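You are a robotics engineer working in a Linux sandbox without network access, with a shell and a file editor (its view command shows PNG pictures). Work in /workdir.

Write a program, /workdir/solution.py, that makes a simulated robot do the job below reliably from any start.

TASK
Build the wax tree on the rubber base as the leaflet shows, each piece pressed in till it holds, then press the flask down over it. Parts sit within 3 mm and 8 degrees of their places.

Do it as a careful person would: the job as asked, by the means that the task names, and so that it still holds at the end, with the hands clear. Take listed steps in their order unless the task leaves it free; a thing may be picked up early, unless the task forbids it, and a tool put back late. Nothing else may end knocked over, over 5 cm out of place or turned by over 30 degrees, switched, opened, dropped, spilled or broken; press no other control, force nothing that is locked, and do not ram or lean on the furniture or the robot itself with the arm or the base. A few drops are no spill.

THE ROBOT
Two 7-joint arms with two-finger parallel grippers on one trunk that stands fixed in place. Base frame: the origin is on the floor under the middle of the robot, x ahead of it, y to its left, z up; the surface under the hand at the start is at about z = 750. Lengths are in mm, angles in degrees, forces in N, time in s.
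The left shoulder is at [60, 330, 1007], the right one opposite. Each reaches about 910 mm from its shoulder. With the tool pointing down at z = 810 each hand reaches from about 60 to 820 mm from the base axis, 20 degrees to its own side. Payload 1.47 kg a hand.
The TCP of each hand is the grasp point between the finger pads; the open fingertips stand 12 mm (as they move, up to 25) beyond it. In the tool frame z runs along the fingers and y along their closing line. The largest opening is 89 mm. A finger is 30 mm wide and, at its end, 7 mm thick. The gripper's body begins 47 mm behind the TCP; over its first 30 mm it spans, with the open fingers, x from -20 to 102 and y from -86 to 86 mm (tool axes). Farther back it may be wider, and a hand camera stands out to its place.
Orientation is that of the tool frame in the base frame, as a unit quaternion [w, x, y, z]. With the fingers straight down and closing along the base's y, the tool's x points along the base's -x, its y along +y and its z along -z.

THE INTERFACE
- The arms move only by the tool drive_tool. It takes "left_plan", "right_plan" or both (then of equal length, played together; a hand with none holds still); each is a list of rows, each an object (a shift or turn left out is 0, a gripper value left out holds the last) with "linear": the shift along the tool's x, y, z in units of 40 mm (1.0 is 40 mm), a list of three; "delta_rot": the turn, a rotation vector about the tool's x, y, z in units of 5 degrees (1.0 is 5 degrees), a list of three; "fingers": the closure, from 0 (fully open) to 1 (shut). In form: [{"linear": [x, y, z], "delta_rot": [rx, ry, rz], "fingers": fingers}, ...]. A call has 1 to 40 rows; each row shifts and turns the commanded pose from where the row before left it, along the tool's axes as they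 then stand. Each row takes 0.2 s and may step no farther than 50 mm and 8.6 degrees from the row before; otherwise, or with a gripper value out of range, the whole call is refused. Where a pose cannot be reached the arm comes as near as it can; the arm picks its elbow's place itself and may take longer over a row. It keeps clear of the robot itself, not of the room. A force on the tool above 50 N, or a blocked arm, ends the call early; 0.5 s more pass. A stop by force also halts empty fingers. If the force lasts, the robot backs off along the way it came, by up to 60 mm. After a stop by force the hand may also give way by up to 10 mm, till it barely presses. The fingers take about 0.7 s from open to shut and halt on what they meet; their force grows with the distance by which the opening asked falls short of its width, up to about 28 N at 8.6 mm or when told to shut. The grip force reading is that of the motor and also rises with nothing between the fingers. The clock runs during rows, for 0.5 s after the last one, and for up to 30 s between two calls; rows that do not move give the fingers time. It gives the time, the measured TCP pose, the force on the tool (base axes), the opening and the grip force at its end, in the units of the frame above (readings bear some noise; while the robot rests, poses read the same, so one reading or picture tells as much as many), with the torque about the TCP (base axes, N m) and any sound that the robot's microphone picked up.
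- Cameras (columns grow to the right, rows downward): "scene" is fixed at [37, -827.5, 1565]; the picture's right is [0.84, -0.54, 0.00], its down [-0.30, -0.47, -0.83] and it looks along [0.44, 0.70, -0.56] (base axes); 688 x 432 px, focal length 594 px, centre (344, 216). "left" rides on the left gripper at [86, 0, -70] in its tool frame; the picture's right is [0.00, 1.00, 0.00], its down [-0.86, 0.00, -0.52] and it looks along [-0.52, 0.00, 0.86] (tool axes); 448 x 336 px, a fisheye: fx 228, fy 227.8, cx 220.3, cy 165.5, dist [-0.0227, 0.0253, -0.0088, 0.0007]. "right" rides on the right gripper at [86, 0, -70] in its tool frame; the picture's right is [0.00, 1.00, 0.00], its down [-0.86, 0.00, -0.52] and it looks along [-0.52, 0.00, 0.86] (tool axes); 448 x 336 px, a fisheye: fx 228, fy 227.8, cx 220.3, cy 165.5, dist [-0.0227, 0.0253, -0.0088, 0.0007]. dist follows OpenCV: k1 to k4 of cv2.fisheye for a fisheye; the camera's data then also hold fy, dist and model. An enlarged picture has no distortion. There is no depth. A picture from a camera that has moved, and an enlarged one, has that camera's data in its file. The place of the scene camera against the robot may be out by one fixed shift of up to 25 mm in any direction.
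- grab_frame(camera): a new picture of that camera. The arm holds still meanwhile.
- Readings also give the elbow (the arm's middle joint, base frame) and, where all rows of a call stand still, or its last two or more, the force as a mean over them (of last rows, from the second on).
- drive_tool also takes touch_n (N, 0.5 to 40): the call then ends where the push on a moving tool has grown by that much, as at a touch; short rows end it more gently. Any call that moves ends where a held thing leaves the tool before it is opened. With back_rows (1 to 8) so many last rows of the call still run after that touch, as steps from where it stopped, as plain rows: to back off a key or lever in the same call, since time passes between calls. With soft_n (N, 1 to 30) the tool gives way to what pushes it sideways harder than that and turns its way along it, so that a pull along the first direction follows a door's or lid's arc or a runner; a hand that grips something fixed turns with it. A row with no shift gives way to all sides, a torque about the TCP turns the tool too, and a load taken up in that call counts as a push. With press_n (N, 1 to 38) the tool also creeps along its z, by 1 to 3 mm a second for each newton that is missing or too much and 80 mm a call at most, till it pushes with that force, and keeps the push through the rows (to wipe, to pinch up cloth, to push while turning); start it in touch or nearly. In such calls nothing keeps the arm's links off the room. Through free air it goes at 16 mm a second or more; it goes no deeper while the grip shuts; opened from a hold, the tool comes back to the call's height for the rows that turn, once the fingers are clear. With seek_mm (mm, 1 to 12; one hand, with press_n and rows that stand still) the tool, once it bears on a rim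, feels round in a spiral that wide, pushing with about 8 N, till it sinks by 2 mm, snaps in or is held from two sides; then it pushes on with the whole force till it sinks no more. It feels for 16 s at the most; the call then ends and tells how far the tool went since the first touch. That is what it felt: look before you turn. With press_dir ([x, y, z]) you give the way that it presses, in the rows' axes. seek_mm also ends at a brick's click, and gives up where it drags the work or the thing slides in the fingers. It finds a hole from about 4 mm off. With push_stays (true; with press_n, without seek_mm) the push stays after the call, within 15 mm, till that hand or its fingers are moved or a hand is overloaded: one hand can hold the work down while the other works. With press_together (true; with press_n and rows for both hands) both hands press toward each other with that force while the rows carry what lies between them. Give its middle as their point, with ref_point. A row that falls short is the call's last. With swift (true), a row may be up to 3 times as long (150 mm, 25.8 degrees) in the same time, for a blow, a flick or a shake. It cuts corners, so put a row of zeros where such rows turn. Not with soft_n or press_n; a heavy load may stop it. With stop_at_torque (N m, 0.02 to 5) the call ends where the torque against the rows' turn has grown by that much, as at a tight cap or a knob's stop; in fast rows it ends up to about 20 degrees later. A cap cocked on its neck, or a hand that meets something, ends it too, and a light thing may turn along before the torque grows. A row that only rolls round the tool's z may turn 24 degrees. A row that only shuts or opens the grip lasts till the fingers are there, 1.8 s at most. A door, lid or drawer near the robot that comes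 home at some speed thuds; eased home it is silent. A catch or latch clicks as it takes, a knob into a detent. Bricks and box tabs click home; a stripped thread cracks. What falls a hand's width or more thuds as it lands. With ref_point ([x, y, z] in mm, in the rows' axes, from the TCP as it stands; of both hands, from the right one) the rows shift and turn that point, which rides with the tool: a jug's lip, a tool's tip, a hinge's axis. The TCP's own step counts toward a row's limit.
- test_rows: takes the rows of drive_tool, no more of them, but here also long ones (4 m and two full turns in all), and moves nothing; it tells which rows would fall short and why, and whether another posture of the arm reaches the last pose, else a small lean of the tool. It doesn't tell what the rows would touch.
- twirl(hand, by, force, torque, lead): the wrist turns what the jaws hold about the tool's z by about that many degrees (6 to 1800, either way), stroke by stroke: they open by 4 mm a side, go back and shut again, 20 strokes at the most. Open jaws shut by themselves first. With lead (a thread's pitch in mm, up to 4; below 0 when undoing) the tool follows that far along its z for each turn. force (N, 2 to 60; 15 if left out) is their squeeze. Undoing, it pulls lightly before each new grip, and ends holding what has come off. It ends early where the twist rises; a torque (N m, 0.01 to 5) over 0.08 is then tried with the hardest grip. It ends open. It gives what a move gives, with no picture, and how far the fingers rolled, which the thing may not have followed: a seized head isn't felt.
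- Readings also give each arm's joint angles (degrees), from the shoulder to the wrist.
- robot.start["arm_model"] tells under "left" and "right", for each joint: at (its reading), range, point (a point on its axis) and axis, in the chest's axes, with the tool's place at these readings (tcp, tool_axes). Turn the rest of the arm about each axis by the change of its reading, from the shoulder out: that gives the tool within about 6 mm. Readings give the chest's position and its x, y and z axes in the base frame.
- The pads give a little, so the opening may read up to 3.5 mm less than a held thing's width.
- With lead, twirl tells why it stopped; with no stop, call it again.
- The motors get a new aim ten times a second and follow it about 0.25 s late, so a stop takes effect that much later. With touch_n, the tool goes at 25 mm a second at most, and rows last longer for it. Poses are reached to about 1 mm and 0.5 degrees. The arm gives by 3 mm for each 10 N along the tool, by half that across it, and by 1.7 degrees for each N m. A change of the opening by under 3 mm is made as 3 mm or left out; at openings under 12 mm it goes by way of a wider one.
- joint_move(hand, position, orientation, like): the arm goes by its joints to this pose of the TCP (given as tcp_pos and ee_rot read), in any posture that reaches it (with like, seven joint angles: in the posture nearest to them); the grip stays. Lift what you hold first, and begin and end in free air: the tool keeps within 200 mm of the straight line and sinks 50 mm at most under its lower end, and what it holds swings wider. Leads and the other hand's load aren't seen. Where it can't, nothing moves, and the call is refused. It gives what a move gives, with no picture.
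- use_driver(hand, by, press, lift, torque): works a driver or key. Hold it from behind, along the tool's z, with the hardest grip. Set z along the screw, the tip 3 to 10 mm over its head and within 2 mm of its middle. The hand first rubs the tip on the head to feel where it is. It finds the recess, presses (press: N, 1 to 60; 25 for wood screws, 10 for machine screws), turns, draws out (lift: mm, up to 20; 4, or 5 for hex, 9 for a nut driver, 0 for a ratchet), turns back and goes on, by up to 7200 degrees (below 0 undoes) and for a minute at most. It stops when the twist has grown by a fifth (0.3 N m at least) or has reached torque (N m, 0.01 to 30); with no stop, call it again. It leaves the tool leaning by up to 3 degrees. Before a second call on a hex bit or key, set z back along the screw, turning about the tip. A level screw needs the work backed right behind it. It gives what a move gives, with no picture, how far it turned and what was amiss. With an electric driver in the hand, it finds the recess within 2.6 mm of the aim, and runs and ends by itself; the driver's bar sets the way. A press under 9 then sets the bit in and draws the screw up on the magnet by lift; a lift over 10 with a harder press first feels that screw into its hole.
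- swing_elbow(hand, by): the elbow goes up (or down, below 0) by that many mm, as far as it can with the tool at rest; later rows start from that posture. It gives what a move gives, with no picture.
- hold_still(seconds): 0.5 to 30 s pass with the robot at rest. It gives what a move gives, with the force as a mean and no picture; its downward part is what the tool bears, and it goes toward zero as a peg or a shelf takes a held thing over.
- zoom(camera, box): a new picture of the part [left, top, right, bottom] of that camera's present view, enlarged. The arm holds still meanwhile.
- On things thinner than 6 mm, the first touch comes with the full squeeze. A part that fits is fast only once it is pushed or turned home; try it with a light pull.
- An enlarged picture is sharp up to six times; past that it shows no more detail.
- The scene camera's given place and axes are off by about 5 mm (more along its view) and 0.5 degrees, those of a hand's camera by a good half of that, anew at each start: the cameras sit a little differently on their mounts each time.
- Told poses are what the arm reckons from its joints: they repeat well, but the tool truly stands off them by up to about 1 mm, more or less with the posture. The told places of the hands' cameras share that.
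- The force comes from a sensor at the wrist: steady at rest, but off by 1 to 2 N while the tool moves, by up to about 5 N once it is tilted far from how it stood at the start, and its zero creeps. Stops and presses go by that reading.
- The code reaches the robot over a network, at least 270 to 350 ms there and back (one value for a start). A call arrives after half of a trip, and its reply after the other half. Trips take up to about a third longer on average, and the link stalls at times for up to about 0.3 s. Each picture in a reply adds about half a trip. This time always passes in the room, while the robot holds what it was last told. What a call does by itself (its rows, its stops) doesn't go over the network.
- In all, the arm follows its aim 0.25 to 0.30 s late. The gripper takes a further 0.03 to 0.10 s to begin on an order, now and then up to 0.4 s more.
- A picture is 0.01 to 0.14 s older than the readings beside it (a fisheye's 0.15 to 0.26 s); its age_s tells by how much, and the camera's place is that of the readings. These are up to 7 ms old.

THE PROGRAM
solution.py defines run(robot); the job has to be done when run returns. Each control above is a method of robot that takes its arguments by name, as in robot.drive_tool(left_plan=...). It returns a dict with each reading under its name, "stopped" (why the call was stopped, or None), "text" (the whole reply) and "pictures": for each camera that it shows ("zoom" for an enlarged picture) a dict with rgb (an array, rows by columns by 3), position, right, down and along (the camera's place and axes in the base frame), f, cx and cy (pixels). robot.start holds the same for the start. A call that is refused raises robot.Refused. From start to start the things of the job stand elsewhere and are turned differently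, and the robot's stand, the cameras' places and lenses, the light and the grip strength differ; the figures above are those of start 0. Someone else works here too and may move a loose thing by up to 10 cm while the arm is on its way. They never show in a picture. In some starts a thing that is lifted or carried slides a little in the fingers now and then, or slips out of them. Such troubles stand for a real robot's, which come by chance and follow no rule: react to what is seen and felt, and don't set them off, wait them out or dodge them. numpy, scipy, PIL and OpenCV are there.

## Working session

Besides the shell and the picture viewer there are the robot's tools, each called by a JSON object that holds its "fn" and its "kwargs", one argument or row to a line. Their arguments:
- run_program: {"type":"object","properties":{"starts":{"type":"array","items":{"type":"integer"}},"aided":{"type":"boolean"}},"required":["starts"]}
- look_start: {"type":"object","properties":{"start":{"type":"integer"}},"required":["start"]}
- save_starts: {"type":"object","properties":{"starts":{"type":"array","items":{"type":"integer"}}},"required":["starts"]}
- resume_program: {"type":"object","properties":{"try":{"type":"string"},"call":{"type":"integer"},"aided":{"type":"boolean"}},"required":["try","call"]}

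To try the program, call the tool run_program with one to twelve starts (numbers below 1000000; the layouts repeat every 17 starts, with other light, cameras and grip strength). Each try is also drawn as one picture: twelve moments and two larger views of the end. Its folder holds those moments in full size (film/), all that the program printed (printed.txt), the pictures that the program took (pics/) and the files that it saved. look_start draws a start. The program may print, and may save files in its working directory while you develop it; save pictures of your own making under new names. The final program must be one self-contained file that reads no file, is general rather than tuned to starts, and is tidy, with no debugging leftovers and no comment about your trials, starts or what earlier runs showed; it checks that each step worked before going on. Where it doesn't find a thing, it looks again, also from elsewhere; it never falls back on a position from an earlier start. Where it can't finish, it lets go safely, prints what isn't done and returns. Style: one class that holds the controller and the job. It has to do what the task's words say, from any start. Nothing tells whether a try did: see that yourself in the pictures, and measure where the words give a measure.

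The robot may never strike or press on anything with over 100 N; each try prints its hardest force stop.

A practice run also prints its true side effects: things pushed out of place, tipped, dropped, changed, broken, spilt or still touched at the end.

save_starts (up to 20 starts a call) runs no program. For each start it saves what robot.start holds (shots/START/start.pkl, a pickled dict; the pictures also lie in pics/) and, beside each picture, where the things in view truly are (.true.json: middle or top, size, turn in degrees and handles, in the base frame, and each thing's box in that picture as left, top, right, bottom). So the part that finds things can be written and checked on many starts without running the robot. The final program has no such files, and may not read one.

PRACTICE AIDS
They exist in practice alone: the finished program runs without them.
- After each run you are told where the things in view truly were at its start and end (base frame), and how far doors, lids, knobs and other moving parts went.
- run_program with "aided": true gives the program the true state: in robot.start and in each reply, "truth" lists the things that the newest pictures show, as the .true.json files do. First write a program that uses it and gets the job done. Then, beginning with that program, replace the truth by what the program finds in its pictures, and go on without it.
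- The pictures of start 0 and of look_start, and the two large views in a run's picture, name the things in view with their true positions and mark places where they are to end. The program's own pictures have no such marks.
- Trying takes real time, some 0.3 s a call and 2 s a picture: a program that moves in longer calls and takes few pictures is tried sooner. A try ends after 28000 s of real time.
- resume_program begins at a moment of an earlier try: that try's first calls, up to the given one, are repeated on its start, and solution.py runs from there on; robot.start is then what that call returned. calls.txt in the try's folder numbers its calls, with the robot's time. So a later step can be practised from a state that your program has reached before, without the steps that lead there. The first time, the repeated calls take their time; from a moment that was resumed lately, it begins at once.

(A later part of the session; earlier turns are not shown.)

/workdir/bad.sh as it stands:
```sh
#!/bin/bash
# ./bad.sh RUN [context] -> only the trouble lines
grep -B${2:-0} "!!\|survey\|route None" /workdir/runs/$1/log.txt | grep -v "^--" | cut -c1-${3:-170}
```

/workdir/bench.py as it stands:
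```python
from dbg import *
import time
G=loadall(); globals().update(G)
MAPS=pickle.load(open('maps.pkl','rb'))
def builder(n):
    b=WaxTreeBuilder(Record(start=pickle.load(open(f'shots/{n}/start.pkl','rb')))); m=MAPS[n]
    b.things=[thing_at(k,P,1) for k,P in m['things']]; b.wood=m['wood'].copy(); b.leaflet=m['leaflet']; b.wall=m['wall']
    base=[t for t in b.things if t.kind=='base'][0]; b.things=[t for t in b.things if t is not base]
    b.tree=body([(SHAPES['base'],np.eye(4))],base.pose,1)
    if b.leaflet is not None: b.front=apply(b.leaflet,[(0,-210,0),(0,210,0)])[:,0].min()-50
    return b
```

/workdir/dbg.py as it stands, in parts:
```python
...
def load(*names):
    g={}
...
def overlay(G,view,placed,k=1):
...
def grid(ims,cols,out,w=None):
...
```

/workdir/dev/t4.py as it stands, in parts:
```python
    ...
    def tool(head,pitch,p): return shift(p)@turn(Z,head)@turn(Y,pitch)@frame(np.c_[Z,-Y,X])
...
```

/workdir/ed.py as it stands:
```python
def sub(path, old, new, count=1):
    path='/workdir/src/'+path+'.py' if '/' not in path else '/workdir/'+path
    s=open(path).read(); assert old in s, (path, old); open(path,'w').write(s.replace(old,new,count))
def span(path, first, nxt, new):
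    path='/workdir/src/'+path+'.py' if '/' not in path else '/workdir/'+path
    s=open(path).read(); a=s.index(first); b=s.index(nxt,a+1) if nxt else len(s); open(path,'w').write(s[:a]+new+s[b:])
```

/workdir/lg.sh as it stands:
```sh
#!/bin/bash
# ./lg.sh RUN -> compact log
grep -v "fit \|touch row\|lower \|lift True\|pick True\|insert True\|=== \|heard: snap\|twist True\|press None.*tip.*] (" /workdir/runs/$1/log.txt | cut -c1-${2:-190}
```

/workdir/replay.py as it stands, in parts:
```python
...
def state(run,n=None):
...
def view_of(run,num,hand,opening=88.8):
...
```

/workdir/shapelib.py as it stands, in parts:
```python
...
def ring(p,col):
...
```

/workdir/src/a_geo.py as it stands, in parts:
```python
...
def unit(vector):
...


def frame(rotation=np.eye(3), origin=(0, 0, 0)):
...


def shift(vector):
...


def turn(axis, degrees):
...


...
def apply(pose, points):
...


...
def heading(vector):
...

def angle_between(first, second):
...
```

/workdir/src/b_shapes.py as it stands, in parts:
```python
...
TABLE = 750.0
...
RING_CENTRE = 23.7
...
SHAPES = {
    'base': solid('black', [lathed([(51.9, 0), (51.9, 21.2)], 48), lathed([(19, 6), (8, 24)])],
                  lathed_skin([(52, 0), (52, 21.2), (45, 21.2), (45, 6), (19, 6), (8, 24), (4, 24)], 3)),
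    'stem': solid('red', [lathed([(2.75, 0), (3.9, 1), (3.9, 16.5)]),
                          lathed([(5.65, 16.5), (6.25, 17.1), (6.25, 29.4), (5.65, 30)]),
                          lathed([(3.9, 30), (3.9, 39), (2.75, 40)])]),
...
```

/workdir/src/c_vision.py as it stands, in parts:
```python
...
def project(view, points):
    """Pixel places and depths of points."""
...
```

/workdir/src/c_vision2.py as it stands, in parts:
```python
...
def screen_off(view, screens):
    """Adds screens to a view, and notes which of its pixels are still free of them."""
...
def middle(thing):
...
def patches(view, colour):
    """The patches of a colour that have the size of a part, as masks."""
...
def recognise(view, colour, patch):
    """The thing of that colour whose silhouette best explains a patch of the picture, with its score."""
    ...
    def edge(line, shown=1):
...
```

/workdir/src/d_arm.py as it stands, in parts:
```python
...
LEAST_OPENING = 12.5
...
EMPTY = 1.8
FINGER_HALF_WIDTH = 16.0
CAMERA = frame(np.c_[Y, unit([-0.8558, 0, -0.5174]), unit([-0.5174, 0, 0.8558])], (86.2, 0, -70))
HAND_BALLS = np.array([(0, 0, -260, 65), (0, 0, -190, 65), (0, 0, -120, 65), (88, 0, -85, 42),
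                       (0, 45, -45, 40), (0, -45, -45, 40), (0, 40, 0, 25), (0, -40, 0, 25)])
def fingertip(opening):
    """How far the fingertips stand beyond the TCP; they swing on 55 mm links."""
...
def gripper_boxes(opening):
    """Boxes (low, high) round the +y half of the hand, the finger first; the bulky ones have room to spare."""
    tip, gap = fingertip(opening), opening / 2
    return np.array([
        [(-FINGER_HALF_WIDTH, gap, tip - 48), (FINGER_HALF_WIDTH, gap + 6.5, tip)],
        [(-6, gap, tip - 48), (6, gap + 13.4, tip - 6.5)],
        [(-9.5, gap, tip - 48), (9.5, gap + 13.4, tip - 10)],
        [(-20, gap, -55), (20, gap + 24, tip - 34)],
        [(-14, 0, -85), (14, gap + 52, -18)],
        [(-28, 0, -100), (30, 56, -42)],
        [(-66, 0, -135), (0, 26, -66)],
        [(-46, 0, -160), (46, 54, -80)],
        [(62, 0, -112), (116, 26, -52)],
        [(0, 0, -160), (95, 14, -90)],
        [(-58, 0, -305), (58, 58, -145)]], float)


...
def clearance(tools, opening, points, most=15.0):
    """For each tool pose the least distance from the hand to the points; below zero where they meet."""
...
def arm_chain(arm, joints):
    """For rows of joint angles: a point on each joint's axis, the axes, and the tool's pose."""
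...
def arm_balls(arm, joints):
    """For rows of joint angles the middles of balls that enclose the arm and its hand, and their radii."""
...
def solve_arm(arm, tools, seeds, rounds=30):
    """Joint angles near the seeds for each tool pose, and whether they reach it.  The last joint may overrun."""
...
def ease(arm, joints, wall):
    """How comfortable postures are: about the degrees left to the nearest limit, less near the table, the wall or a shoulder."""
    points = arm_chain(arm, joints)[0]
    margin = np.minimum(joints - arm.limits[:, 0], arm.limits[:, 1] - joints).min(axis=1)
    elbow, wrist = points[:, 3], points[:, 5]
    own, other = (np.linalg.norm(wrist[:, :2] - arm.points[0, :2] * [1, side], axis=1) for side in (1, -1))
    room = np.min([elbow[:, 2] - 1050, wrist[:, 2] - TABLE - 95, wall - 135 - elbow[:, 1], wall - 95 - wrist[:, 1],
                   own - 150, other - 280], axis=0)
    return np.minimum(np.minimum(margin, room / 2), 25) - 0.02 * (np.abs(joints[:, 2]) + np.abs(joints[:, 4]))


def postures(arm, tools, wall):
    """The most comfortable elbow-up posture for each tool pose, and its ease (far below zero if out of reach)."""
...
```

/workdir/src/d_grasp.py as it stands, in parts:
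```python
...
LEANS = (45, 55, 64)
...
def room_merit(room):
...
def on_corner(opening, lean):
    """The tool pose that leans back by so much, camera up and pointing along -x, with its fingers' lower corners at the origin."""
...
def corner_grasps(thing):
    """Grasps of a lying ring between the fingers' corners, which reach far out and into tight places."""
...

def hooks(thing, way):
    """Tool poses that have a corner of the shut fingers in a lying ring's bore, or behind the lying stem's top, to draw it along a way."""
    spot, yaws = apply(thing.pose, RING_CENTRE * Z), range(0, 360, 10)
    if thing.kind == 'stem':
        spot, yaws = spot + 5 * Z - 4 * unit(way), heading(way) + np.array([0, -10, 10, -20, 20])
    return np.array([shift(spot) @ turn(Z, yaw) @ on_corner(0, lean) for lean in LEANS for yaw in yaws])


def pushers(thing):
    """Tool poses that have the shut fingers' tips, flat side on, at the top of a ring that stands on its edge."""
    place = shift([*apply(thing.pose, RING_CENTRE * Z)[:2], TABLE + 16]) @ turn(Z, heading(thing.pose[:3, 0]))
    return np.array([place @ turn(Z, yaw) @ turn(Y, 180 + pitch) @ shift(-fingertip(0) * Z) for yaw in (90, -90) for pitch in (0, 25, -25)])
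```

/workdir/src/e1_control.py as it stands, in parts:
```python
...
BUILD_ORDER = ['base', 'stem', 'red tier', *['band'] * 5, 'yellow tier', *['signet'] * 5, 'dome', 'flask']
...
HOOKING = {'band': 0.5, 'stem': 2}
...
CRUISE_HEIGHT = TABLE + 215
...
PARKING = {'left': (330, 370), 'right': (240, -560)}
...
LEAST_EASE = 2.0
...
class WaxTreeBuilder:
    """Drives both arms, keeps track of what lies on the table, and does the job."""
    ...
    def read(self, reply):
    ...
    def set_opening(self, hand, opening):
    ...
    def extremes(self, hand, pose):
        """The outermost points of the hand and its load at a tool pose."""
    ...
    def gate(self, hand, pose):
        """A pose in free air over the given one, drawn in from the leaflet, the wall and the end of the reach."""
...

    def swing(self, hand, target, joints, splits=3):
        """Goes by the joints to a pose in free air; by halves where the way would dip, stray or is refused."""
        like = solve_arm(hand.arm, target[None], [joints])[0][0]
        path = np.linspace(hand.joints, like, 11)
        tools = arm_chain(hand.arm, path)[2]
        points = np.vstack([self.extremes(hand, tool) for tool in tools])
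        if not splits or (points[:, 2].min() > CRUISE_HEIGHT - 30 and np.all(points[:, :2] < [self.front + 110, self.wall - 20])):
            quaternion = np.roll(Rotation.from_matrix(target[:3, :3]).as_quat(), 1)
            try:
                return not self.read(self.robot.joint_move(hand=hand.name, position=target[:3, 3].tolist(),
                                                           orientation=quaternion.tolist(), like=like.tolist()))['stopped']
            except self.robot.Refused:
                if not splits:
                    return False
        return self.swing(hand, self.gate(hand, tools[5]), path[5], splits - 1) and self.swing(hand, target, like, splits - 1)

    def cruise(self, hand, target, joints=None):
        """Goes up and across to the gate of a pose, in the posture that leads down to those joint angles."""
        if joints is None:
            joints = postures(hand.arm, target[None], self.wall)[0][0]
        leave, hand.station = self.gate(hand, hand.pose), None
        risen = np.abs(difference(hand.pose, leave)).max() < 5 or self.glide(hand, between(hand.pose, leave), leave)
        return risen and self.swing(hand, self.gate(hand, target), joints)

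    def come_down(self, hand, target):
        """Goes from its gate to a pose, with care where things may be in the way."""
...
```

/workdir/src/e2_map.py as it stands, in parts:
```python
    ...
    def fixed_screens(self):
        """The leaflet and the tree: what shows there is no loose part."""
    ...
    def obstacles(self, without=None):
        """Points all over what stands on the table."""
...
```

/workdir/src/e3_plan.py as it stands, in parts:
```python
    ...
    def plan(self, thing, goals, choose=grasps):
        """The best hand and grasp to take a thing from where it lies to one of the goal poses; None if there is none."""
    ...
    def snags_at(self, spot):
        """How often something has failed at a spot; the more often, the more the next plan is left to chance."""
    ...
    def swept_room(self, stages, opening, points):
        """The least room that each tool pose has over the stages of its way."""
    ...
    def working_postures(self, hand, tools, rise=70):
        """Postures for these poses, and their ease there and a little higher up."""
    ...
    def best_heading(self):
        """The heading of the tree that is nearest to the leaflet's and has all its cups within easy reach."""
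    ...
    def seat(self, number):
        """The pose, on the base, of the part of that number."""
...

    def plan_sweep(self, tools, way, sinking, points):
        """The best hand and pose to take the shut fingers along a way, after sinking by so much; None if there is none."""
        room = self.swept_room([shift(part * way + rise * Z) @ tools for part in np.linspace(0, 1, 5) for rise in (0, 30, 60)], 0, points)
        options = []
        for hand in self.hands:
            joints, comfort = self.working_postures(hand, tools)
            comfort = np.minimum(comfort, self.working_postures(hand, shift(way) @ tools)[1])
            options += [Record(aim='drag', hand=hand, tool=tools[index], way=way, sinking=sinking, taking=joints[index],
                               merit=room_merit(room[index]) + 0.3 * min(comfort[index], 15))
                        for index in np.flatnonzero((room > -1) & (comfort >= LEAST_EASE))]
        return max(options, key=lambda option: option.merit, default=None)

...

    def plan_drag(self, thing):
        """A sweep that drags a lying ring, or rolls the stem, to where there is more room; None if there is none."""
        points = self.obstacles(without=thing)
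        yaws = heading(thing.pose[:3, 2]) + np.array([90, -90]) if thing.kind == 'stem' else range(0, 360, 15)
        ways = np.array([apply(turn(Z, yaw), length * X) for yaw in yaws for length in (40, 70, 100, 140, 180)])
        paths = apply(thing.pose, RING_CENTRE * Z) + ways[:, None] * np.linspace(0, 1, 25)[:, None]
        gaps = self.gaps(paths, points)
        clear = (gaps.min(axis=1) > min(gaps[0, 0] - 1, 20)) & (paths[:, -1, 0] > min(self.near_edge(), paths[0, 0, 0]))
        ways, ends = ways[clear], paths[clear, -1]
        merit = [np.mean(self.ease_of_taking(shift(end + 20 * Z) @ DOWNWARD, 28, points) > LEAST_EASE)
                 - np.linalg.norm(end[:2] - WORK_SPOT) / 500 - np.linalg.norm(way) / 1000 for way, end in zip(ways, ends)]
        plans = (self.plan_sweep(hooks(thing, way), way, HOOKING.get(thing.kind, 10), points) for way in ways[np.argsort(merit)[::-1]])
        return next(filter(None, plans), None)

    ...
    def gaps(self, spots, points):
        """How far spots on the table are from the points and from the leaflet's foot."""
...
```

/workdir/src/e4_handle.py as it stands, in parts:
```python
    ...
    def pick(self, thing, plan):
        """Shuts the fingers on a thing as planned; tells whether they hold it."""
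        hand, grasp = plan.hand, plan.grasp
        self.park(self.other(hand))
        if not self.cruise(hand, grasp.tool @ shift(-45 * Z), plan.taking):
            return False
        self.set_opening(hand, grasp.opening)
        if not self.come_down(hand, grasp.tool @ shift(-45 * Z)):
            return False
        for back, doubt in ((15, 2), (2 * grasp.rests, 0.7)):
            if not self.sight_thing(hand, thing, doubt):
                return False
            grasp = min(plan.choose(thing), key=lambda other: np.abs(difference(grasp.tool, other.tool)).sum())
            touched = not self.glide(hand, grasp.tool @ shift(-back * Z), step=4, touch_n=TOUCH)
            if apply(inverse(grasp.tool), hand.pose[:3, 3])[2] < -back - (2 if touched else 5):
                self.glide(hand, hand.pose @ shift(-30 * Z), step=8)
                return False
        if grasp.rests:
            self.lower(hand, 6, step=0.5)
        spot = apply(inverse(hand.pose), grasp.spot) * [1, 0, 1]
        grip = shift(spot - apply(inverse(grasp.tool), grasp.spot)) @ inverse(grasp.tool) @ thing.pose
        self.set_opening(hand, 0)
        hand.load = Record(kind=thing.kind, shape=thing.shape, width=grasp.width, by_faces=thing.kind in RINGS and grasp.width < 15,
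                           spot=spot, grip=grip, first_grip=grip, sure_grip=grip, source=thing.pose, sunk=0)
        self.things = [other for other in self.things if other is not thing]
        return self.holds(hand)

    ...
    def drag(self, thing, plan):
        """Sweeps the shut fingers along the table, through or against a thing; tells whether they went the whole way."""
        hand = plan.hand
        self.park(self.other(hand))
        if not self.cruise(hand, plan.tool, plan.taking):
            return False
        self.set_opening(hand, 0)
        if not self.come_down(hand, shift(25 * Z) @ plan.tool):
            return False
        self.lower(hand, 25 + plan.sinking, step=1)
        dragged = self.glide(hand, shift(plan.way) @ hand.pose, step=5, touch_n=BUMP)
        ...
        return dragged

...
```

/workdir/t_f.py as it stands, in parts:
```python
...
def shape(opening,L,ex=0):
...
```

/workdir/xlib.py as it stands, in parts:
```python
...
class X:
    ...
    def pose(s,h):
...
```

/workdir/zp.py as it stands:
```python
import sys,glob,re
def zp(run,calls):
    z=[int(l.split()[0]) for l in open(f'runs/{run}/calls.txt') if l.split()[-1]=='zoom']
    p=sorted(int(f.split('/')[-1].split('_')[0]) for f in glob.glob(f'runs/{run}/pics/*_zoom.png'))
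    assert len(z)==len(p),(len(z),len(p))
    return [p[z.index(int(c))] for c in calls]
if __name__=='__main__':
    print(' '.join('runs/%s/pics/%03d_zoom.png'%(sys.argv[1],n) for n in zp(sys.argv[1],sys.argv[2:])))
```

```bash
cd /workdir && cat > /tmp/t.py <<'E'
from bench import *
for n in (0,10):
    b=builder(n); b.tree.pose=b.tree.pose@turn(Z,b.best_heading())
    for kind in BUILD_ORDER[1:-2]:
        t=[t for t in b.things if t.kind==kind][0]; b.things=[u for u in b.things if u is not t]; b.tree.parts.append((SHAPES[kind],b.seat(len(b.tree.parts))))
    t=[t for t in b.things if t.kind=='dome'][0]
    print(n,middle(t),'axis',heading(t.pose[:3,2]),'tree',b.tree.pose[:3,3],'gap',b.gaps(apply(t.pose,RING_CENTRE*Z),b.obstacles(without=t)))
    ways=corner_grasps(t); tools=np.array([w.tool for w in ways]); others,own=b.obstacles(without=t),apply(t.pose,t.shape.skin)
    st=[shift(rise*Z)@tools@shift(-back*Z) for back,rise in ((0,0),(15,0),(35,0),(45,40))]
    r1=b.swept_room(st,ways[0].opening,others); r2=b.swept_room(st,ways[0].opening,np.vstack([own,others])); r3=clearance(tools,22.4,own)
    c=np.max([b.working_postures(h,tools)[1] for h in b.hands],axis=0)
    for i in range(len(tools)):
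        if c[i]>0 and (r1[i]>-3 ): print('  lean %.0f point %.0f room %.1f own %.1f shut %.1f ease %.0f'%(angle_between(tools[i,:3,2],-Z),heading(tools[i,:3,2]),r1[i],r2[i],r3[i],c[i]))
E
PYTHONPATH=.:$PYTHONPATH python3 /tmp/t.py
```

```text
0 [511.   -55.   754.08] axis 158.0 tree [449. 167. 750.] gap 10.786249059256077
  lean 45 point 28 room -3.0 own -3.0 shut 0.1 ease 24
  lean 45 point 38 room -2.9 own -2.9 shut -0.3 ease 24
  lean 45 point 48 room -2.7 own -2.7 shut -0.8 ease 24
  lean 45 point -132 room -2.7 own -2.7 shut -0.5 ease 24
  lean 45 point -112 room -2.7 own -2.7 shut -2.0 ease 24
  lean 45 point -102 room -2.7 own -2.7 shut -2.0 ease 24
  lean 45 point -92 room -0.9 own -0.9 shut -0.9 ease 24
  lean 45 point -82 room -2.1 own -2.1 shut -0.3 ease 24
  lean 45 point -72 room -2.1 own -2.1 shut 0.1 ease 24
  lean 45 point -62 room -2.7 own -2.7 shut 0.1 ease 24
  lean 45 point -52 room -2.8 own -2.8 shut 0.4 ease 24
  lean 55 point 28 room -2.8 own -2.8 shut 0.1 ease 23
  lean 55 point 38 room -2.9 own -2.9 shut -0.3 ease 23
  lean 55 point 48 room -2.7 own -2.7 shut -1.5 ease 20
  lean 55 point -132 room -2.7 own -2.7 shut -0.5 ease 24
  lean 55 point -112 room -2.7 own -2.7 shut -1.5 ease 23
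  lean 55 point -102 room -2.8 own -2.8 shut -1.7 ease 23
  lean 55 point -52 room -2.8 own -2.8 shut 0.4 ease 23
10 [831.    75.   754.08] axis 87.0 tree [717.  85. 750.] gap 62.40026307846136
  lean 55 point -63 room 2.9 own 2.9 shut 0.4 ease 2
```

```bash
cd /workdir && cat > /tmp/t.py <<'E'
from replay import *
run='047_start44'
print(open(f'runs/{run}/calls.txt').read()[:300])
for n in (880,894,950,1020,1034):
    b=state(run,n); t=[x for x in b.things if x.kind=='dome'][0]
    print(n,'centre',apply(t.pose,RING_CENTRE*Z),'axis',heading(t.pose[:3,2]),'normal',t.pose[:3,0])
    h=b.hands[0]; print('   tool z',h.pose[:3,2],'corner',apply(h.pose,(-16,0,fingertip(0)))-30*Z)
E
PYTHONPATH=.:$PYTHONPATH python3 /tmp/t.py; ls runs/047_start44/pics | head -20 | tr '\n' ' '; awk '$1>=875 && $1<=880' runs/047_start44/log2.txt;  awk '$1>=1030 && $1<=1034' runs/047_start44/log2.txt
```

```text
1 3.3 s joint_move
2 4.7 s drive_tool
3 9.3 s joint_move
4 10.8 s drive_tool
5 11.2 s zoom
6 13.1 s drive_tool
7 13.4 s zoom
8 15.3 s drive_tool
9 15.7 s zoom
10 17.4 s drive_tool
11 19.5 s joint_move
12 21.0 s drive_tool
13 22.0 s drive_tool
14 22.4 s zoom
15 24.9 s joint_move
16 26.4 s drive_tool

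880 centre [729.89 187.83 755.52] axis 7.114924819601226 normal [ 0.16  0.04 -0.99]
   tool z [ 0.24 -0.66 -0.71] corner [729.9  187.87 758.05]
894 centre [730.49 189.43 754.96] axis 11.969895970024352 normal [ 0.14  0.03 -0.99]
   tool z [ 0.24 -0.66 -0.71] corner [730.55 189.44 760.15]
950 centre [730.79 189.73 754.93] axis 12.979264929825703 normal [ 0.13  0.04 -0.99]
   tool z [ 0.24 -0.67 -0.7 ] corner [730.66 189.57 754.48]
1020 centre [647.19 211.63 754.98] axis 25.45868693621125 normal [ 0.13  0.07 -0.99]
   tool z [ 0.24 -0.66 -0.71] corner [647.21 211.82 754.12]
1034 centre [645.39 212.53 754.84] axis 20.130766600817314 normal [ 0.13  0.05 -0.99]
   tool z [ 0.24 -0.67 -0.71] corner [645.32 212.48 751.26]
1005_zoom.json 1005_zoom.png 1006_zoom.json 1006_zoom.png 1020_zoom.json 1020_zoom.png 1021_zoom.json 1021_zoom.png 1034_zoom.json 1034_zoom.png 1035_zoom.json 1035_zoom.png 1049_zoom.json 1049_zoom.png 1050_zoom.json 1050_zoom.png 1063_zoom.json 1063_zoom.png 1064_zoom.json 1064_zoom.png 875 drive_tool l [679.9, 129.6, 984.5] o0.0 F[0.3, -0.3, 0.0] M[-0.01, 0.02, -0.02] 
876 drive_tool l [797.4, 122.4, 897.2] o0.0 F[0.3, -0.7, 0.0] M[0.01, 0.01, -0.01] 
877 drive_tool l [798.7, 123.2, 808.9] o0.0 F[0.6, -0.6, -0.5] M[-0.04, 0.02, -0.04] 
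878 drive_tool l [798.9, 123.2, 788.9] o0.0 F[-0.4, -0.6, 0.7] M[-0.05, -0.05, 0.03] 
879 drive_tool l [728.2, 193.2, 787.4] o0.0 F[0.6, -0.5, -0.2] M[-0.02, 0.03, -0.03] 
880 drive_tool l [727.9, 193.3, 816.5] o0.0 F[0.3, -0.3, -0.1] M[-0.03, 0.01, -0.02] 
1030 drive_tool l [798.4, 129.4, 897.3] o0.0 F[0.3, -0.2, 0.3] M[-0.01, 0.03, -0.03] 
1031 drive_tool l [797.7, 128.7, 808.2] o0.0 F[0.6, 0.0, -0.2] M[-0.07, 0.04, -0.06] 
1032 drive_tool l [798.0, 128.4, 779.3] o0.0 F[0.5, -0.5, 0.7] M[-0.02, 0.02, -0.04] 
1033 drive_tool l [643.5, 218.0, 780.1] o0.0 F[2.1, -1.4, 3.2] M[-0.13, -0.05, -0.01] 
1034 drive_tool l [643.4, 218.0, 809.7] o0.0 F[0.3, 0.0, -0.7] M[-0.12, 0.0, -0.04] 
```

```bash
cd /workdir && sed -i 's/    assert len(z)==len(p),(len(z),len(p))/    z=z[-len(p):]/' zp.py && cat > /tmp/t.py <<'E'
from replay import *
from zp import zp
run='047_start44'
calls=[872,886,900,956,1012,1026]
ims=[]
for c,n in zip(calls,zp(run,calls)):
    b=state(run,880)
    v=view_of(run,n,b.hands[0]); screen_off(v,b.fixed_screens())
    t=max([recognise(v,'pink',p) for p in patches(v,'pink')],key=lambda t:t.score)
    print(c,apply(t.pose,RING_CENTRE*Z),heading(t.pose[:3,2]),t.pose[:3,0],t.score,'eye',v.pose[:3,3])
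    px=project(v,middle(t))[0]; sc=project(v,middle(t))[1]/v.f
    h=int(40/sc); x,y=np.int32(px)
    im=overlay(G,v,[(t.shape,t.pose)])[max(y-h,0):y+h,max(x-h,0):x+h]
    im=cv2.resize(im,(400,400),interpolation=cv2.INTER_CUBIC)
    cv2.putText(im,'%d right %s'%(c,v.pose[:3,0].round(1)),(5,20),0,.55,(0,255,255),1)
    ims.append(im)
grid(ims,3,'v/m.jpg')
E
PYTHONPATH=.:$PYTHONPATH python3 /tmp/t.py
```

```text
872 [800.02 117.33 755.61] 7.134970098745946 [ 0.16  0.04 -0.99] 0.93125 eye [ 782.39  153.88 1060.77]
886 [800.52 118.28 754.95] 11.860008136501815 [ 0.14  0.03 -0.99] 0.6990677966101695 eye [ 724.62  190.04 1061.05]
900 [800.02 117.53 754.91] 3.1988968113943708 [ 0.14  0.01 -0.99] 0.6863195057369815 eye [ 724.9   190.54 1061.94]
956 [800.21 122.14 754.86] 14.547438302879295 [ 0.13  0.04 -0.99] 0.7682875007588174 eye [ 726.65  189.99 1061.25]
1012 [801.66 122.91 754.91] 25.05928787928907 [ 0.13  0.07 -0.99] 0.8017241379310345 eye [ 642.92  209.23 1062.05]
1026 [799.75 123.52 754.98] 26.29228649035811 [ 0.13  0.07 -0.99] 0.7613636363636364 eye [ 643.67  210.01 1061.64]
```

View /workdir/v/m.jpg

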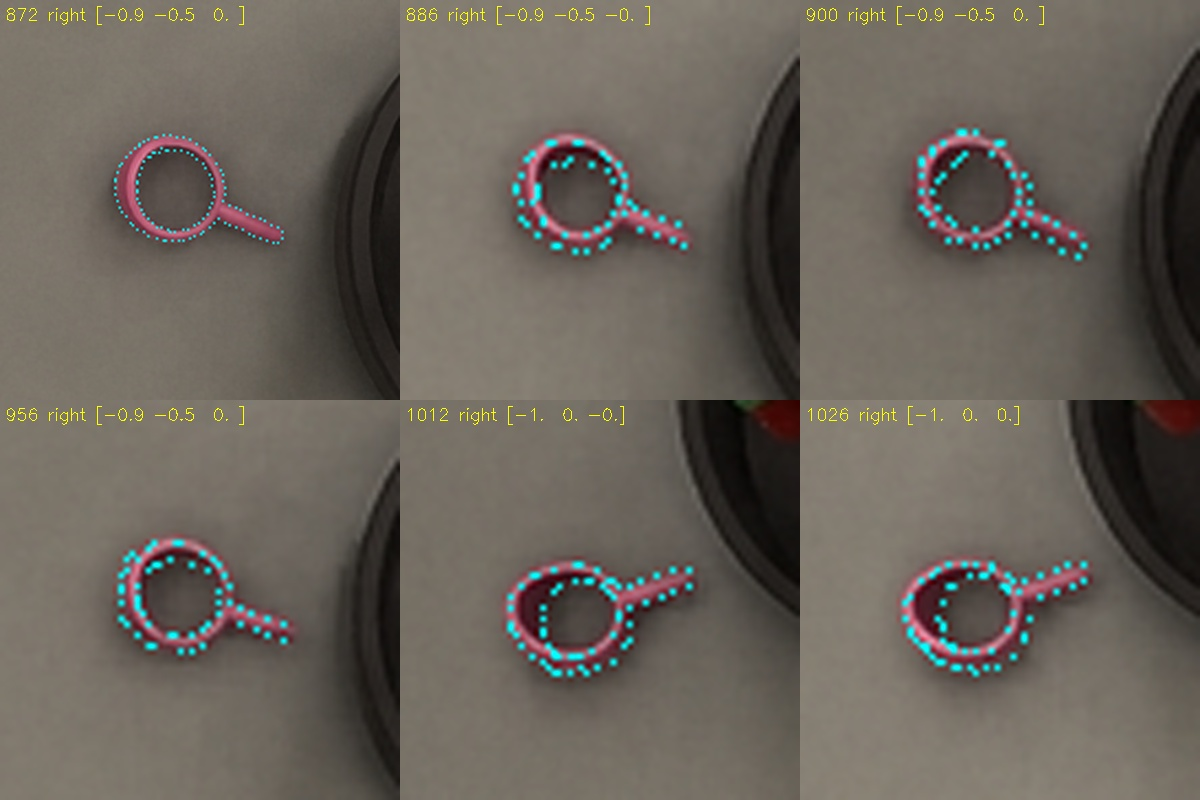

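```bash
cd /workdir && cat > /tmp/e.py <<'E'
from ed import *
span('d_grasp','def hooks(thing, way):',None,'''def hooks(thing, way):
    """Tool poses that have one finger's corner in a ring's bore, or behind the lying stem's top, to draw it along a way.

    The other finger is beside the thing, clear of a ring's peg.
    """
    spot, yaws = apply(thing.pose, RING_CENTRE * Z), range(0, 360, 10)
    if thing.kind == 'stem':
        spot, yaws = spot + 5 * Z - 4 * unit(way), heading(way) + np.array([0, -10, 10, -20, 20])
    return np.array([shift(spot) @ turn(Z, yaw) @ shift(side * (LEAST_OPENING + FINGER_THICKNESS) / 2 * Y) @ on_corner(LEAST_OPENING, lean)
                     for lean, yaw, side in itertools.product(LEANS, yaws, (1, -1)) if side * turn(Z, yaw)[:, 1] @ thing.pose[:, 2] > -0.5])


def pushers(ring):
    """Tool poses that have the fingertips, flat side on, at the top of a ring that stands on its edge."""
    place = shift([*apply(ring.pose, RING_CENTRE * Z)[:2], TABLE + 16]) @ turn(Z, heading(ring.pose[:3, 0]))
    return np.array([place @ turn(Z, yaw) @ turn(Y, 180 + pitch) @ shift(-fingertip(LEAST_OPENING) * Z)
                     for yaw in (90, -90) for pitch in (0, 25, -25)])

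''')
sub('d_arm',"FINGER_HALF_WIDTH = 16.0\n","FINGER_HALF_WIDTH = 16.0\nFINGER_THICKNESS = 6.5\n")
sub('d_arm',"gap + 6.5, tip)]","gap + FINGER_THICKNESS, tip)]")
E
PYTHONPATH=.:$PYTHONPATH python3 /tmp/e.py; tail -c 600 src/d_grasp.py | cat -A | tail -5 | cut -c1-100; ./lg.sh 046_start49 150 | grep -B3 -A4 "signet drag" | cut -c1-140 | head -50
```

```text
    """Tool poses that have the fingertips, flat side on, at the top of a ring that stands on its ed
    place = shift([*apply(ring.pose, RING_CENTRE * Z)[:2], TABLE + 16]) @ turn(Z, heading(ring.pose[
    return np.array([place @ turn(Z, yaw) @ turn(Y, 180 + pitch) @ shift(-fingertip(LEAST_OPENING) *
                     for yaw in (90, -90) for pitch in (0, 25, -25)])$
$
[458 925]  set_down True l [515.1  96.2 805.7] o24.0 F[ 0.3  0.  -0.6] (9s)
[458 925] recover None l [515.1  96.2 805.7] o24.0 F[ 0.3  0.  -0.6] (16s)
[463 932] locate  signet [524.  103.9 758.4] tilt 67 s0.93 m0.99 (4s)
[463 932] route  signet drag left [ 24. -32.  -0.] (1s)
[471 956]  drag True l [539.5  91.1 818.6] o0.0 F[ 0.1 -0.3 -1. ] (7s)
[471 956] move True l [539.5  91.1 818.6] o0.0 F[ 0.1 -0.3 -1. ] (7s)
[476 964] locate  signet [531.3  96.2 753.6] tilt 84 s0.87 m1.00 (4s)
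[476 964] route  signet seat 9 grasps left room 3.5 4.0 ease 16 z[-0.7 -0.7 -0.1] take[ 26  26   0 115   0  37 -81] put[   4   44    1   96 
--
[511 1047] recover None l [558.3  74.7 805.5] o24.9 F[ 0.2 -0.2 -0.4] (15s)
[545 1101] survey None missing 0 wall 538 front 671 (109s)
[549 1136] locate  signet [557.5  79.6 758.4] tilt 67 s0.93 m1.00 (10s)
[549 1136] route  signet drag left [38.9 -9.5 -0. ] (1s)
[557 1161]  drag True l [576.2  71.4 820.1] o0.0 F[ 0.3 -0.1 -0.6] (8s)
[557 1161] move True l [576.2  71.4 820.1] o0.0 F[ 0.3 -0.1 -0.6] (8s)
[562 1169] locate  signet [567.8  78.4 753.6] tilt 84 s0.87 m1.00 (5s)
[562 1169] route  signet seat 9 grasps left room 3.5 4.0 ease 16 z[-0.7 -0.7 -0.1] take[ 26  33   0 104   0  42 -42] put[   4   44    1   96
--
[814 1726]  set_down True l [622.3  94.3 805.3] o24.9 F[ 0.5 -0.2 -0.2] (11s)
[814 1726] recover None l [622.3  94.3 805.3] o24.9 F[ 0.5 -0.2 -0.2] (16s)
[819 1733] locate  signet [623.5 100.5 758.4] tilt 67 s0.93 m0.98 (4s)
[819 1733] route  signet drag left [39.2  8.2 -0. ] (0s)
[827 1757]  drag True l [643.3  99.8 820.1] o0.0 F[ 0.6 -0.3 -0.4] (8s)
[827 1757] move True l [643.3  99.8 820.1] o0.0 F[ 0.6 -0.3 -0.4] (8s)
[832 1765] locate  signet [633.7 103.8 753.6] tilt 84 s0.89 m1.00 (4s)
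[832 1765] route  signet seat 12 grasps left room 3.5 1.4 ease 19 z[ 0.9  0.4 -0.1] take[ 21  42   0  88   0  48 -45] put[-27 -50 109 148 -4
```

```bash
cd /workdir && printf '\n' >> src/d_grasp.py && cat > /tmp/e.py <<'E'
from ed import *
span('e3_plan','    def plan_sweep(self','    def plan_drag(self, thing):','''    def plan_sweep(self, thing, tools, way, sinking):
        """The best hand and pose to take the fingers along a way, after sinking by so much; None if there is none."""
        stages = [shift(part * way + rise * Z) @ tools for part in np.linspace(0, 1, 5) for rise in (0, 30, 60)]
        room = self.swept_room(stages, LEAST_OPENING, self.obstacles(without=thing))
        tools, room, options = tools[room > 0], room[room > 0], []
        for hand in self.hands if len(tools) else []:
            joints, comfort = self.working_postures(hand, tools)
            comfort = np.minimum(comfort, self.working_postures(hand, shift(way) @ tools)[1])
            merit = room_merit(room) + 0.3 * np.minimum(comfort, 15) + self.random.uniform(0, self.snags_at(middle(thing)), len(tools))
            options += [Record(aim='drag', hand=hand, tool=tools[index], way=way, sinking=sinking, taking=joints[index], merit=merit[index])
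                        for index in np.flatnonzero(comfort >= LEAST_EASE)]
        return max(options, key=lambda option: option.merit, default=None)

    def plan_topple(self, ring):
        """A sweep that lays flat a ring that stands on its edge; None if there is none."""
        way = 40 * unit(ring.pose[:3, 0] * [1, 1, 0])
        for tools in (pushers(ring), shift(3 * Z) @ hooks(ring, way)):
            plans = [self.plan_sweep(ring, shift(-side * way / 2) @ tools, side * way, 0) for side in (1, -1)]
            if any(plans):
                return max(filter(None, plans), key=lambda plan: plan.merit)
        return None

''')
sub('e3_plan',"plans = (self.plan_sweep(hooks(thing, way), way, HOOKING.get(thing.kind, 10), points) for way in ways[np.argsort(merit)[::-1]])",
 "merit = merit + self.random.uniform(0, 0.1 * self.snags_at(middle(thing)), len(ways))\n        plans = (self.plan_sweep(thing, hooks(thing, way), way, HOOKING.get(thing.kind, 10)) for way in ways[np.argsort(-merit)])")
sub('e4_handle','"""Sweeps the shut fingers along the table','"""Sweeps the fingers along the table')
sub('e4_handle','''        self.set_opening(hand, 0)
        if not self.come_down(hand, shift(25 * Z) @ plan.tool):''','''        self.set_opening(hand, LEAST_OPENING)
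        if not self.come_down(hand, shift(25 * Z) @ plan.tool):''')
E
PYTHONPATH=.:$PYTHONPATH python3 /tmp/e.py; ./bad.sh 046_start49 2 200 | head -60; cat > /tmp/t.py <<'E'
from bench import *
for n in (0,10):
    b=builder(n); b.tree.pose=b.tree.pose@turn(Z,b.best_heading())
    for kind in BUILD_ORDER[1:-2]:
        t=[t for t in b.things if t.kind==kind][0]; b.things=[u for u in b.things if u is not t]; b.tree.parts.append((SHAPES[kind],b.seat(len(b.tree.parts))))
    t=[t for t in b.things if t.kind=='dome'][0]
    t0=time.time(); p=b.plan_drag(t); print(p and (p.way,p.tool[:3,2],p.merit),time.time()-t0)
E
PYTHONPATH=.:$PYTHONPATH python3 /tmp/t.py
```

```text
[1 2]  !! stopped joint_move stopped (left hand): the arm was blocked; the commanded pose is now the measured one
[2 4]  !! stopped joint_move stopped (left hand): the arm was blocked; the commanded pose is now the measured one
[37 56] survey None missing 0 wall 538 front 671 (196s)
[78 168]   fit sight_up | m0.87 n285 s254 -0.0 -0.4 -0.1 0.0 -0.0 -0.1 | m0.51 n127 s34 0.2 0.1 -0.6 -0.4 -1.7 -0.7
[78 168]   GRIP True m0.51 [ 41.   -0.5 -23.7   2.1 178.2  -1.4]
[78 168]   sits !! False l [377.2  59.3 798.5] o12.9 F[-0.1 -0.2  0.5] tip[ 0.1  0.1 63.5] (0s)
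[78 168]  insert !! False l [377.2  59.3 798.5] o12.9 F[-0.1 -0.2  0.5] (25s)
[445 893]   watch None watching eye [-112.1 -193.2   93.5] (4s)
[447 893]   fit sight_up | m0.58 n725 s498 0.2 0.0 -0.0 -0.0 -0.0 -0.0 | m0.05 n91 s-38 -1.1 0.0 -1.2 0.2 -1.8 -0.9
[447 893]   GRIP !! lost m0.05 [0. 0. 0. 0. 0. 0.]
[447 893]  insert !! False l [427.2  89.5 895.1] o8.7 F[-0.2 -0.4 -1.1] (13s)
[447 893]  lift !! False l [427.2  89.5 895.1] o8.7 F[-0.2 -0.4 -1.1] (0s)
[447 893] move !! False l [427.2  89.5 895.1] o8.7 F[-0.2 -0.4 -1.1] (25s)
[498 1015]   watch None watching eye [ -58.5 -214.7   93.2] (5s)
[500 1015]   fit sight_up | m0.47 n733 s494 0.2 0.4 0.0 -0.0 -0.1 -0.0 | m0.00 n86 s-43 0.0 0.0 0.0 -0.0 0.0 0.0
[500 1015]   GRIP !! lost m0.00 [0. 0. 0. 0. 0. 0.]
[500 1015]  insert !! False l [426.1  92.2 895.9] o8.4 F[ 0.1 -0.5 -1.3] (15s)
[500 1015]  lift !! False l [426.1  92.2 895.9] o8.4 F[ 0.1 -0.5 -1.3] (0s)
[500 1015] move !! False l [426.1  92.2 895.9] o8.4 F[ 0.1 -0.5 -1.3] (27s)
[511 1047]  set_down True l [558.3  74.7 805.5] o24.9 F[ 0.2 -0.2 -0.4] (10s)
[511 1047] recover None l [558.3  74.7 805.5] o24.9 F[ 0.2 -0.2 -0.4] (15s)
[545 1101] survey None missing 0 wall 538 front 671 (109s)
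[699 1459]   fit examine | m0.84 n257 s196 -0.6 -0.0 0.9 0.1 -0.0 0.7
[699 1459]  lift True r [636.7 -15.3 800.1] o20.1 F[-0.6  0.3  0.2] (3s)
[700 1463]   !! REFUSED joint_move it found no way there; nothing moved
[802 1692]   watch None watching eye [ 52.5 196.8 132.2] (5s)
[804 1692]   fit sight_up | m0.73 n1553 s1060 0.1 0.4 -0.1 0.0 -0.0 0.0 | m0.07 n83 s-32 0.7 0.0 0.7 -0.4 1.1 0.2
[804 1692]   GRIP !! lost m0.07 [0. 0. 0. 0. 0. 0.]
[804 1692]  insert !! False l [342.4  89.  896.4] o8.1 F[ 0.5 -0.3  0.3] (19s)
[804 1692]  lift !! False l [342.4  89.  896.4] o8.1 F[ 0.5 -0.3  0.3] (0s)
[804 1692] move !! False l [342.4  89.  896.4] o8.1 F[ 0.5 -0.3  0.3] (35s)
[1119 2389]    heard: snap 22.0 [('heard', 'snap')]
[1119 2389]   press None l [383.2  79.2 923.6] o77.1 F[-1.1  1.2 14.1] (2s)
[1120 2390]   !! stopped drive_tool stopped in row 3 (left hand): the held thing left the tool; the commanded pose is now the measured one
(array([-49.5, -49.5,   0. ]), array([ 0.7 , -0.12, -0.71]), np.float64(9.579209408516341)) 1.8439884185791016
(array([-127.28,  127.28,    0.  ]), array([ 0.53, -0.63, -0.57]), np.float64(7.556151368591572)) 4.4598143100738525
```

```bash
cd /workdir && head -8 runs/046_start49/log2.txt; cat > /tmp/t.py <<'E'
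from replay import *
for n in (15,49):
    if os.path.exists(f'shots/{n}/start.pkl'):
        s=pickle.load(open(f'shots/{n}/start.pkl','rb'))
        print(n,{k:s[k] for k in s if k.startswith(('left','right')) and ('pos' in k or 'joint' in k or 'elbow' in k or 'rot' in k)})
E
PYTHONPATH=.:$PYTHONPATH python3 /tmp/t.py; grep -l "^\[[0-9] .*blocked" runs/*/log.txt; grep -c blocked runs/04*/log.txt | grep -v ":0"
```

```text
1 joint_move l [476.5, 225.8, 1013.9] o88.8 F[0.0, 0.1, 0.0] M[-0.02, 0.01, -0.01] 
2 joint_move l [467.9, 235.7, 1023.6] o88.8 F[0.0, -0.1, -0.1] M[0.0, 0.0, 0.0] 
3 joint_move r [588.0, -180.0, 984.0] o88.8 F[0.2, -0.1, -0.1] M[0.0, 0.02, 0.01] 
4 drive_tool r [588.2, -180.5, 973.4] o88.8 F[0.0, -0.3, 0.0] M[0.01, 0.01, 0.02] 
5 zoom 
6 drive_tool r [587.7, -180.3, 973.5] o19.5 F[0.1, -0.1, -0.3] M[0.0, -0.02, 0.01] 
7 zoom 
8 drive_tool r [588.0, -180.3, 973.2] o88.8 F[0.1, -0.1, -0.2] M[-0.02, -0.01, 0.0] 
15 {'left_tcp_pos': [372.4, 121.6, 1078.9], 'left_ee_rot': [0.001, 0.0, 1.0, 0.001], 'left_joint angles': [60.8, -21.9, -21.9, 118.4, -8.2, 82.0, -138.5], 'left_elbow': [46.0, 395.1, 1297.0], 'right_tcp_pos': [423.2, -187.1, 1037.3], 'right_ee_rot': [0.001, -0.001, 1.0, 0.0], 'right_joint angles': [81.2, -28.5, -48.5, 122.0, -21.5, 78.6, -139.2], 'right_elbow': [82.1, -443.8, 1280.9]}
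runs/046_start49/log.txt
runs/041_start10/log.txt:2
runs/046_start49/log.txt:2
```

{"fn": "save_starts", "kwargs": {
  "starts": [49]
}}

```text
shots/49: start.pkl, pics/000_scene.true.json, pics/000_right.true.json, pics/000_left.true.json
```

```bash
cd /workdir && cat > /tmp/t.py <<'E'
from replay import *
s=pickle.load(open(f'shots/49/start.pkl','rb'))
print({k:s[k] for k in s if k.startswith(('left','right')) and ('pos' in k or 'joint' in k or 'elbow' in k or 'rot' in k)})
b=WaxTreeBuilder(Record(start=s)); h=b.hands[0]
place=shift((*PARKING['left'],CRUISE_HEIGHT+60))@turn(X,180)
g=b.gate(h,place); j=postures(h.arm,place[None],b.wall)[0][0]; like=solve_arm(h.arm,g[None],[j])[0][0]
print(g[:3,3],like)
path=np.linspace(h.joints,like,11); P,_,T=arm_chain(h.arm,path)
o=b.hands[1]; B,r=arm_balls(o.arm,o.joints[None]); A,_=arm_balls(h.arm,path)
for k in range(11): print(np.int32(path[k]),np.int32(T[k,:3,3]),'elbow',np.int32(P[k,3]),'cam',np.int32((T[k]@CAMERA)[:3,3]),'apart %.0f'%(np.linalg.norm(A[k][:,None]-B[0],axis=2)-r[:,None]-r).min())
E
PYTHONPATH=.:$PYTHONPATH python3 /tmp/t.py; ls runs/046_start49/film | head -3; head -4 runs/046_start49/calls.txt; grep blocked runs/041_start10/log.txt | cut -c1-150
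```

```text
{'left_tcp_pos': [496.5, 197.7, 995.2], 'left_ee_rot': [0.001, 0.0, 1.0, -0.001], 'left_joint angles': [101.7, -20.9, -76.1, 115.6, -21.5, 70.9, -146.1], 'left_elbow': [128.9, 409.9, 1285.0], 'right_tcp_pos': [395.6, -241.1, 1098.6], 'right_ee_rot': [0.001, 0.001, 1.0, 0.0], 'right_joint angles': [77.0, -38.9, -41.9, 118.1, -24.9, 92.5, -139.1], 'right_elbow': [59.9, -486.8, 1259.9]}
[ 330.  340. 1025.] [-53.74 -54.31  34.2  140.95  27.18  88.29 -32.98]
[ 101  -20  -76  115  -21   70 -146] [496 197 994] elbow [ 128  410 1285] cam [ 410  197 1064] apart 298
[  86  -24  -65  118  -16   72 -134] [ 478  224 1012] elbow [ 100  432 1283] cam [ 397  206 1087] apart 323
[  70  -27  -54  120  -11   74 -123] [ 457  249 1037] elbow [  64  446 1280] cam [ 388  215 1116] apart 331
[  55  -30  -43  123   -6   76 -112] [ 434  271 1063] elbow [  22  446 1278] cam [ 379  223 1147] apart 341
[  39  -34  -31  125   -2   77 -100] [ 409  288 1086] elbow [ -20  432 1274] cam [ 372  230 1174] apart 351
[ 23 -37 -20 128   2  79 -89] [ 385  299 1103] elbow [ -60  403 1268] cam [ 368  236 1193] apart 358
[  8 -40  -9 130   7  81 -78] [ 363  305 1111] elbow [ -89  361 1262] cam [ 369  241 1201] apart 364
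[ -7 -44   1 133  12  83 -66] [ 347  308 1107] elbow [-105  308 1253] cam [ 377  248 1195] apart 370
[-22 -47  12 135  17  84 -55] [ 338  312 1090] elbow [-103  249 1242] cam [ 391  264 1175] apart 382
[-38 -50  23 138  22  86 -44] [ 333  322 1062] elbow [ -82  191 1228] cam [ 407  294 1141] apart 406
[-53 -54  34 140  27  88 -32] [ 330  339 1025] elbow [ -41  140 1213] cam [ 416  339 1095] apart 374
00_0s.png
01_54s.png
02_141s.png
1 2.5 s joint_move
2 4.1 s joint_move
3 8.7 s joint_move
4 10.2 s drive_tool
[124 284] !! stopped joint_move stopped (left hand): the arm was blocked; the commanded pose is now the measured one
[125 286] !! stopped joint_move stopped (left hand): the arm was blocked; the commanded pose is now the measured one
```

View /workdir/shots/49/pics/000_scene.png

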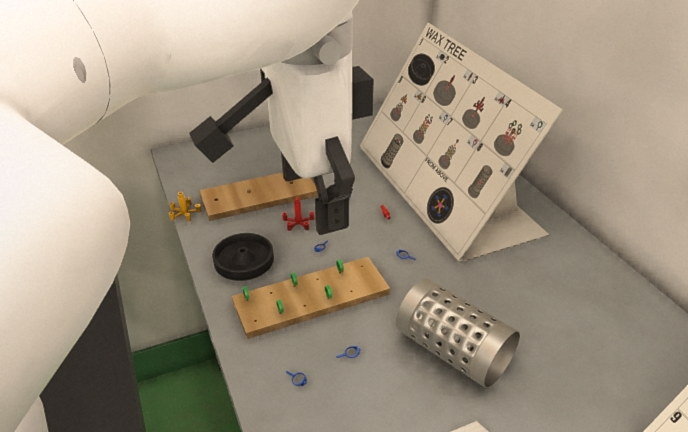

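```bash
cd /workdir && cat > /tmp/e.py <<'E'
from ed import *
span('e1_control','    def swing(self','    def cruise(self','''    def swing(self, hand, target, joints, splits=3):
        """Goes by the joints to a pose in free air; by halves where the way would dip, stray or is refused."""
        like = solve_arm(hand.arm, target[None], [joints])[0][0]
        path = np.linspace(hand.joints, like, 11)
        links, _, tools = arm_chain(hand.arm, path)
        points, elbow = np.vstack([self.extremes(hand, tool) for tool in tools]), links[:, 3, 1]
        off_wall = elbow.max() < max(self.wall - ELBOW_ROOM, elbow[0], elbow[-1]) + 5
        clear = off_wall and points[:, 2].min() > CRUISE_HEIGHT - 30 and np.all(points[:, :2] < [self.front + 110, self.wall - 20])
        if clear or not splits:
            quaternion = np.roll(Rotation.from_matrix(target[:3, :3]).as_quat(), 1)
            try:
                return not self.read(self.robot.joint_move(hand=hand.name, position=target[:3, 3].tolist(),
                                                           orientation=quaternion.tolist(), like=like.tolist()))['stopped']
            except self.robot.Refused:
                if not splits:
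                    return False
        halfway = self.gate(hand, tools[5])
        posture = path[5] if off_wall else postures(hand.arm, halfway[None], self.wall)[0][0]
        return self.swing(hand, halfway, posture, splits - 1) and self.swing(hand, target, like, splits - 1)

''')
sub('d_arm',"wall - 135 - elbow[:, 1]","wall - ELBOW_ROOM - elbow[:, 1]")
sub('d_arm',"CAMERA = frame(","ELBOW_ROOM = 135.0\nCAMERA = frame(")
E
PYTHONPATH=.:$PYTHONPATH python3 /tmp/e.py; cat > /tmp/t.py <<'E'
from replay import *
import re
class Fake:
    class Refused(Exception): pass
    def joint_move(s,hand,position,orientation,like):
        h=[x for x in s.b.hands if x.name==hand][0]
        path=np.linspace(h.joints,like,21); P,_,T=arm_chain(h.arm,path)
        s.ys.append(P[:,3,1].max()); h.joints=np.array(like); h.pose=T[-1]; return {'stopped':None}
for f in sorted(glob.glob('shots/*/start.pkl'),key=lambda f:int(f.split('/')[1])):
    r=Fake(); r.start=pickle.load(open(f,'rb')); b=r.b=WaxTreeBuilder(r); h=b.hands[0]; r.ys=[]
    place=shift((*PARKING['left'],CRUISE_HEIGHT+60))@turn(X,180)
    j=postures(h.arm,place[None],b.wall)[0][0]; g=b.gate(h,place)
    like=solve_arm(h.arm,g[None],[j])[0][0]; e=arm_chain(h.arm,np.linspace(h.joints,like,21))[0][:,3,1]
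    b.swing(h,g,j); print(f.split('/')[1],'start %.0f straight %.0f now'%(e[0],e.max()),np.int32(r.ys),end=' | ')
E
PYTHONPATH=.:$PYTHONPATH python3 /tmp/t.py; echo; awk -F'[][ ]' '$2>=112 && $2<=127' runs/041_start10/log.txt | grep -v "fit " | cut -c1-220; awk '$1>=121 && $1<=127' runs/041_start10/log2.txt | cut -c1-80
```

```text
0 start 388 straight 388 now [387] | 1 start 378 straight 378 now [377] | 2 start 441 straight 445 now [444] | 3 start 410 straight 411 now [411] | 4 start 367 straight 369 now [368] | 5 start 346 straight 354 now [350 192] | 6 start 415 straight 416 now [415] | 7 start 391 straight 391 now [391] | 8 start 338 straight 349 now [348] | 9 start 422 straight 434 now [425 407 317 240 162] | 10 start 359 straight 362 now [362] | 11 start 447 straight 447 now [446] | 12 start 409 straight 424 now [409 335 322 168] | 13 start 193 straight 193 now [192] | 14 start 414 straight 415 now [414] | 15 start 395 straight 399 now [399] | 16 start 404 straight 406 now [405] | 30 start 395 straight 395 now [394] | 33 start 362 straight 364 now [364] | 34 start 367 straight 369 now [368] | 49 start 410 straight 448 now [414 330 314 246 174] | 
[115 268]    touch row 23
[115 268]   lower True l [716.   84.9 925.6] o75.1 F[-0.3  0.2  0.8] (1s)
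[116 272]    heard: snap 24.0 [('heard', 'snap')]
[116 272]   press None l [716.3  83.5 919.7] o83.3 F[-1.4  1.  18.5] (2s)
[117 274]   !! stopped drive_tool stopped in row 1 (left hand): the held thing left the tool; the commanded pose is now the measured one
[118 275]  press_flask None l [715.5  83.5 936.1] o75.1 F[-0.1  0.3  0. ] (8s)
[119 275] move True l [714.9  83.3 936.3] o75.1 F[-0.1  0.3  0. ] (52s)
[119 275] flask True
[124 284] !! stopped joint_move stopped (left hand): the arm was blocked; the commanded pose is now the measured one
[125 286] !! stopped joint_move stopped (left hand): the arm was blocked; the commanded pose is now the measured one
121 joint_move l [639.3, 242.7, 1048.3] o75.1 F[-0.2, 0.1, 0.3] M[0.01, -0.01, 0
122 joint_move l [639.6, 315.6, 1084.9] o75.1 F[0.2, -0.1, 0.1] M[0.02, 0.02, -0
123 joint_move l [613.6, 360.1, 1125.3] o75.1 F[-0.1, 0.0, 0.1] M[0.01, -0.02, 0
124 joint_move l [601.9, 366.4, 1141.8] o75.1 F[-0.3, 0.1, 0.0] M[-0.01, -0.04, 
125 joint_move l [597.2, 364.3, 1142.6] o75.1 F[0.0, 0.1, 0.2] M[0.01, 0.0, 0.0]
126 joint_move l [593.3, 343.4, 1087.0] o75.1 F[-0.3, 0.3, 0.5] M[-0.02, -0.05, 
127 joint_move l [591.5, 325.5, 1045.7] o75.1 F[-0.2, 0.4, 0.3] M[-0.05, -0.03, 
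```

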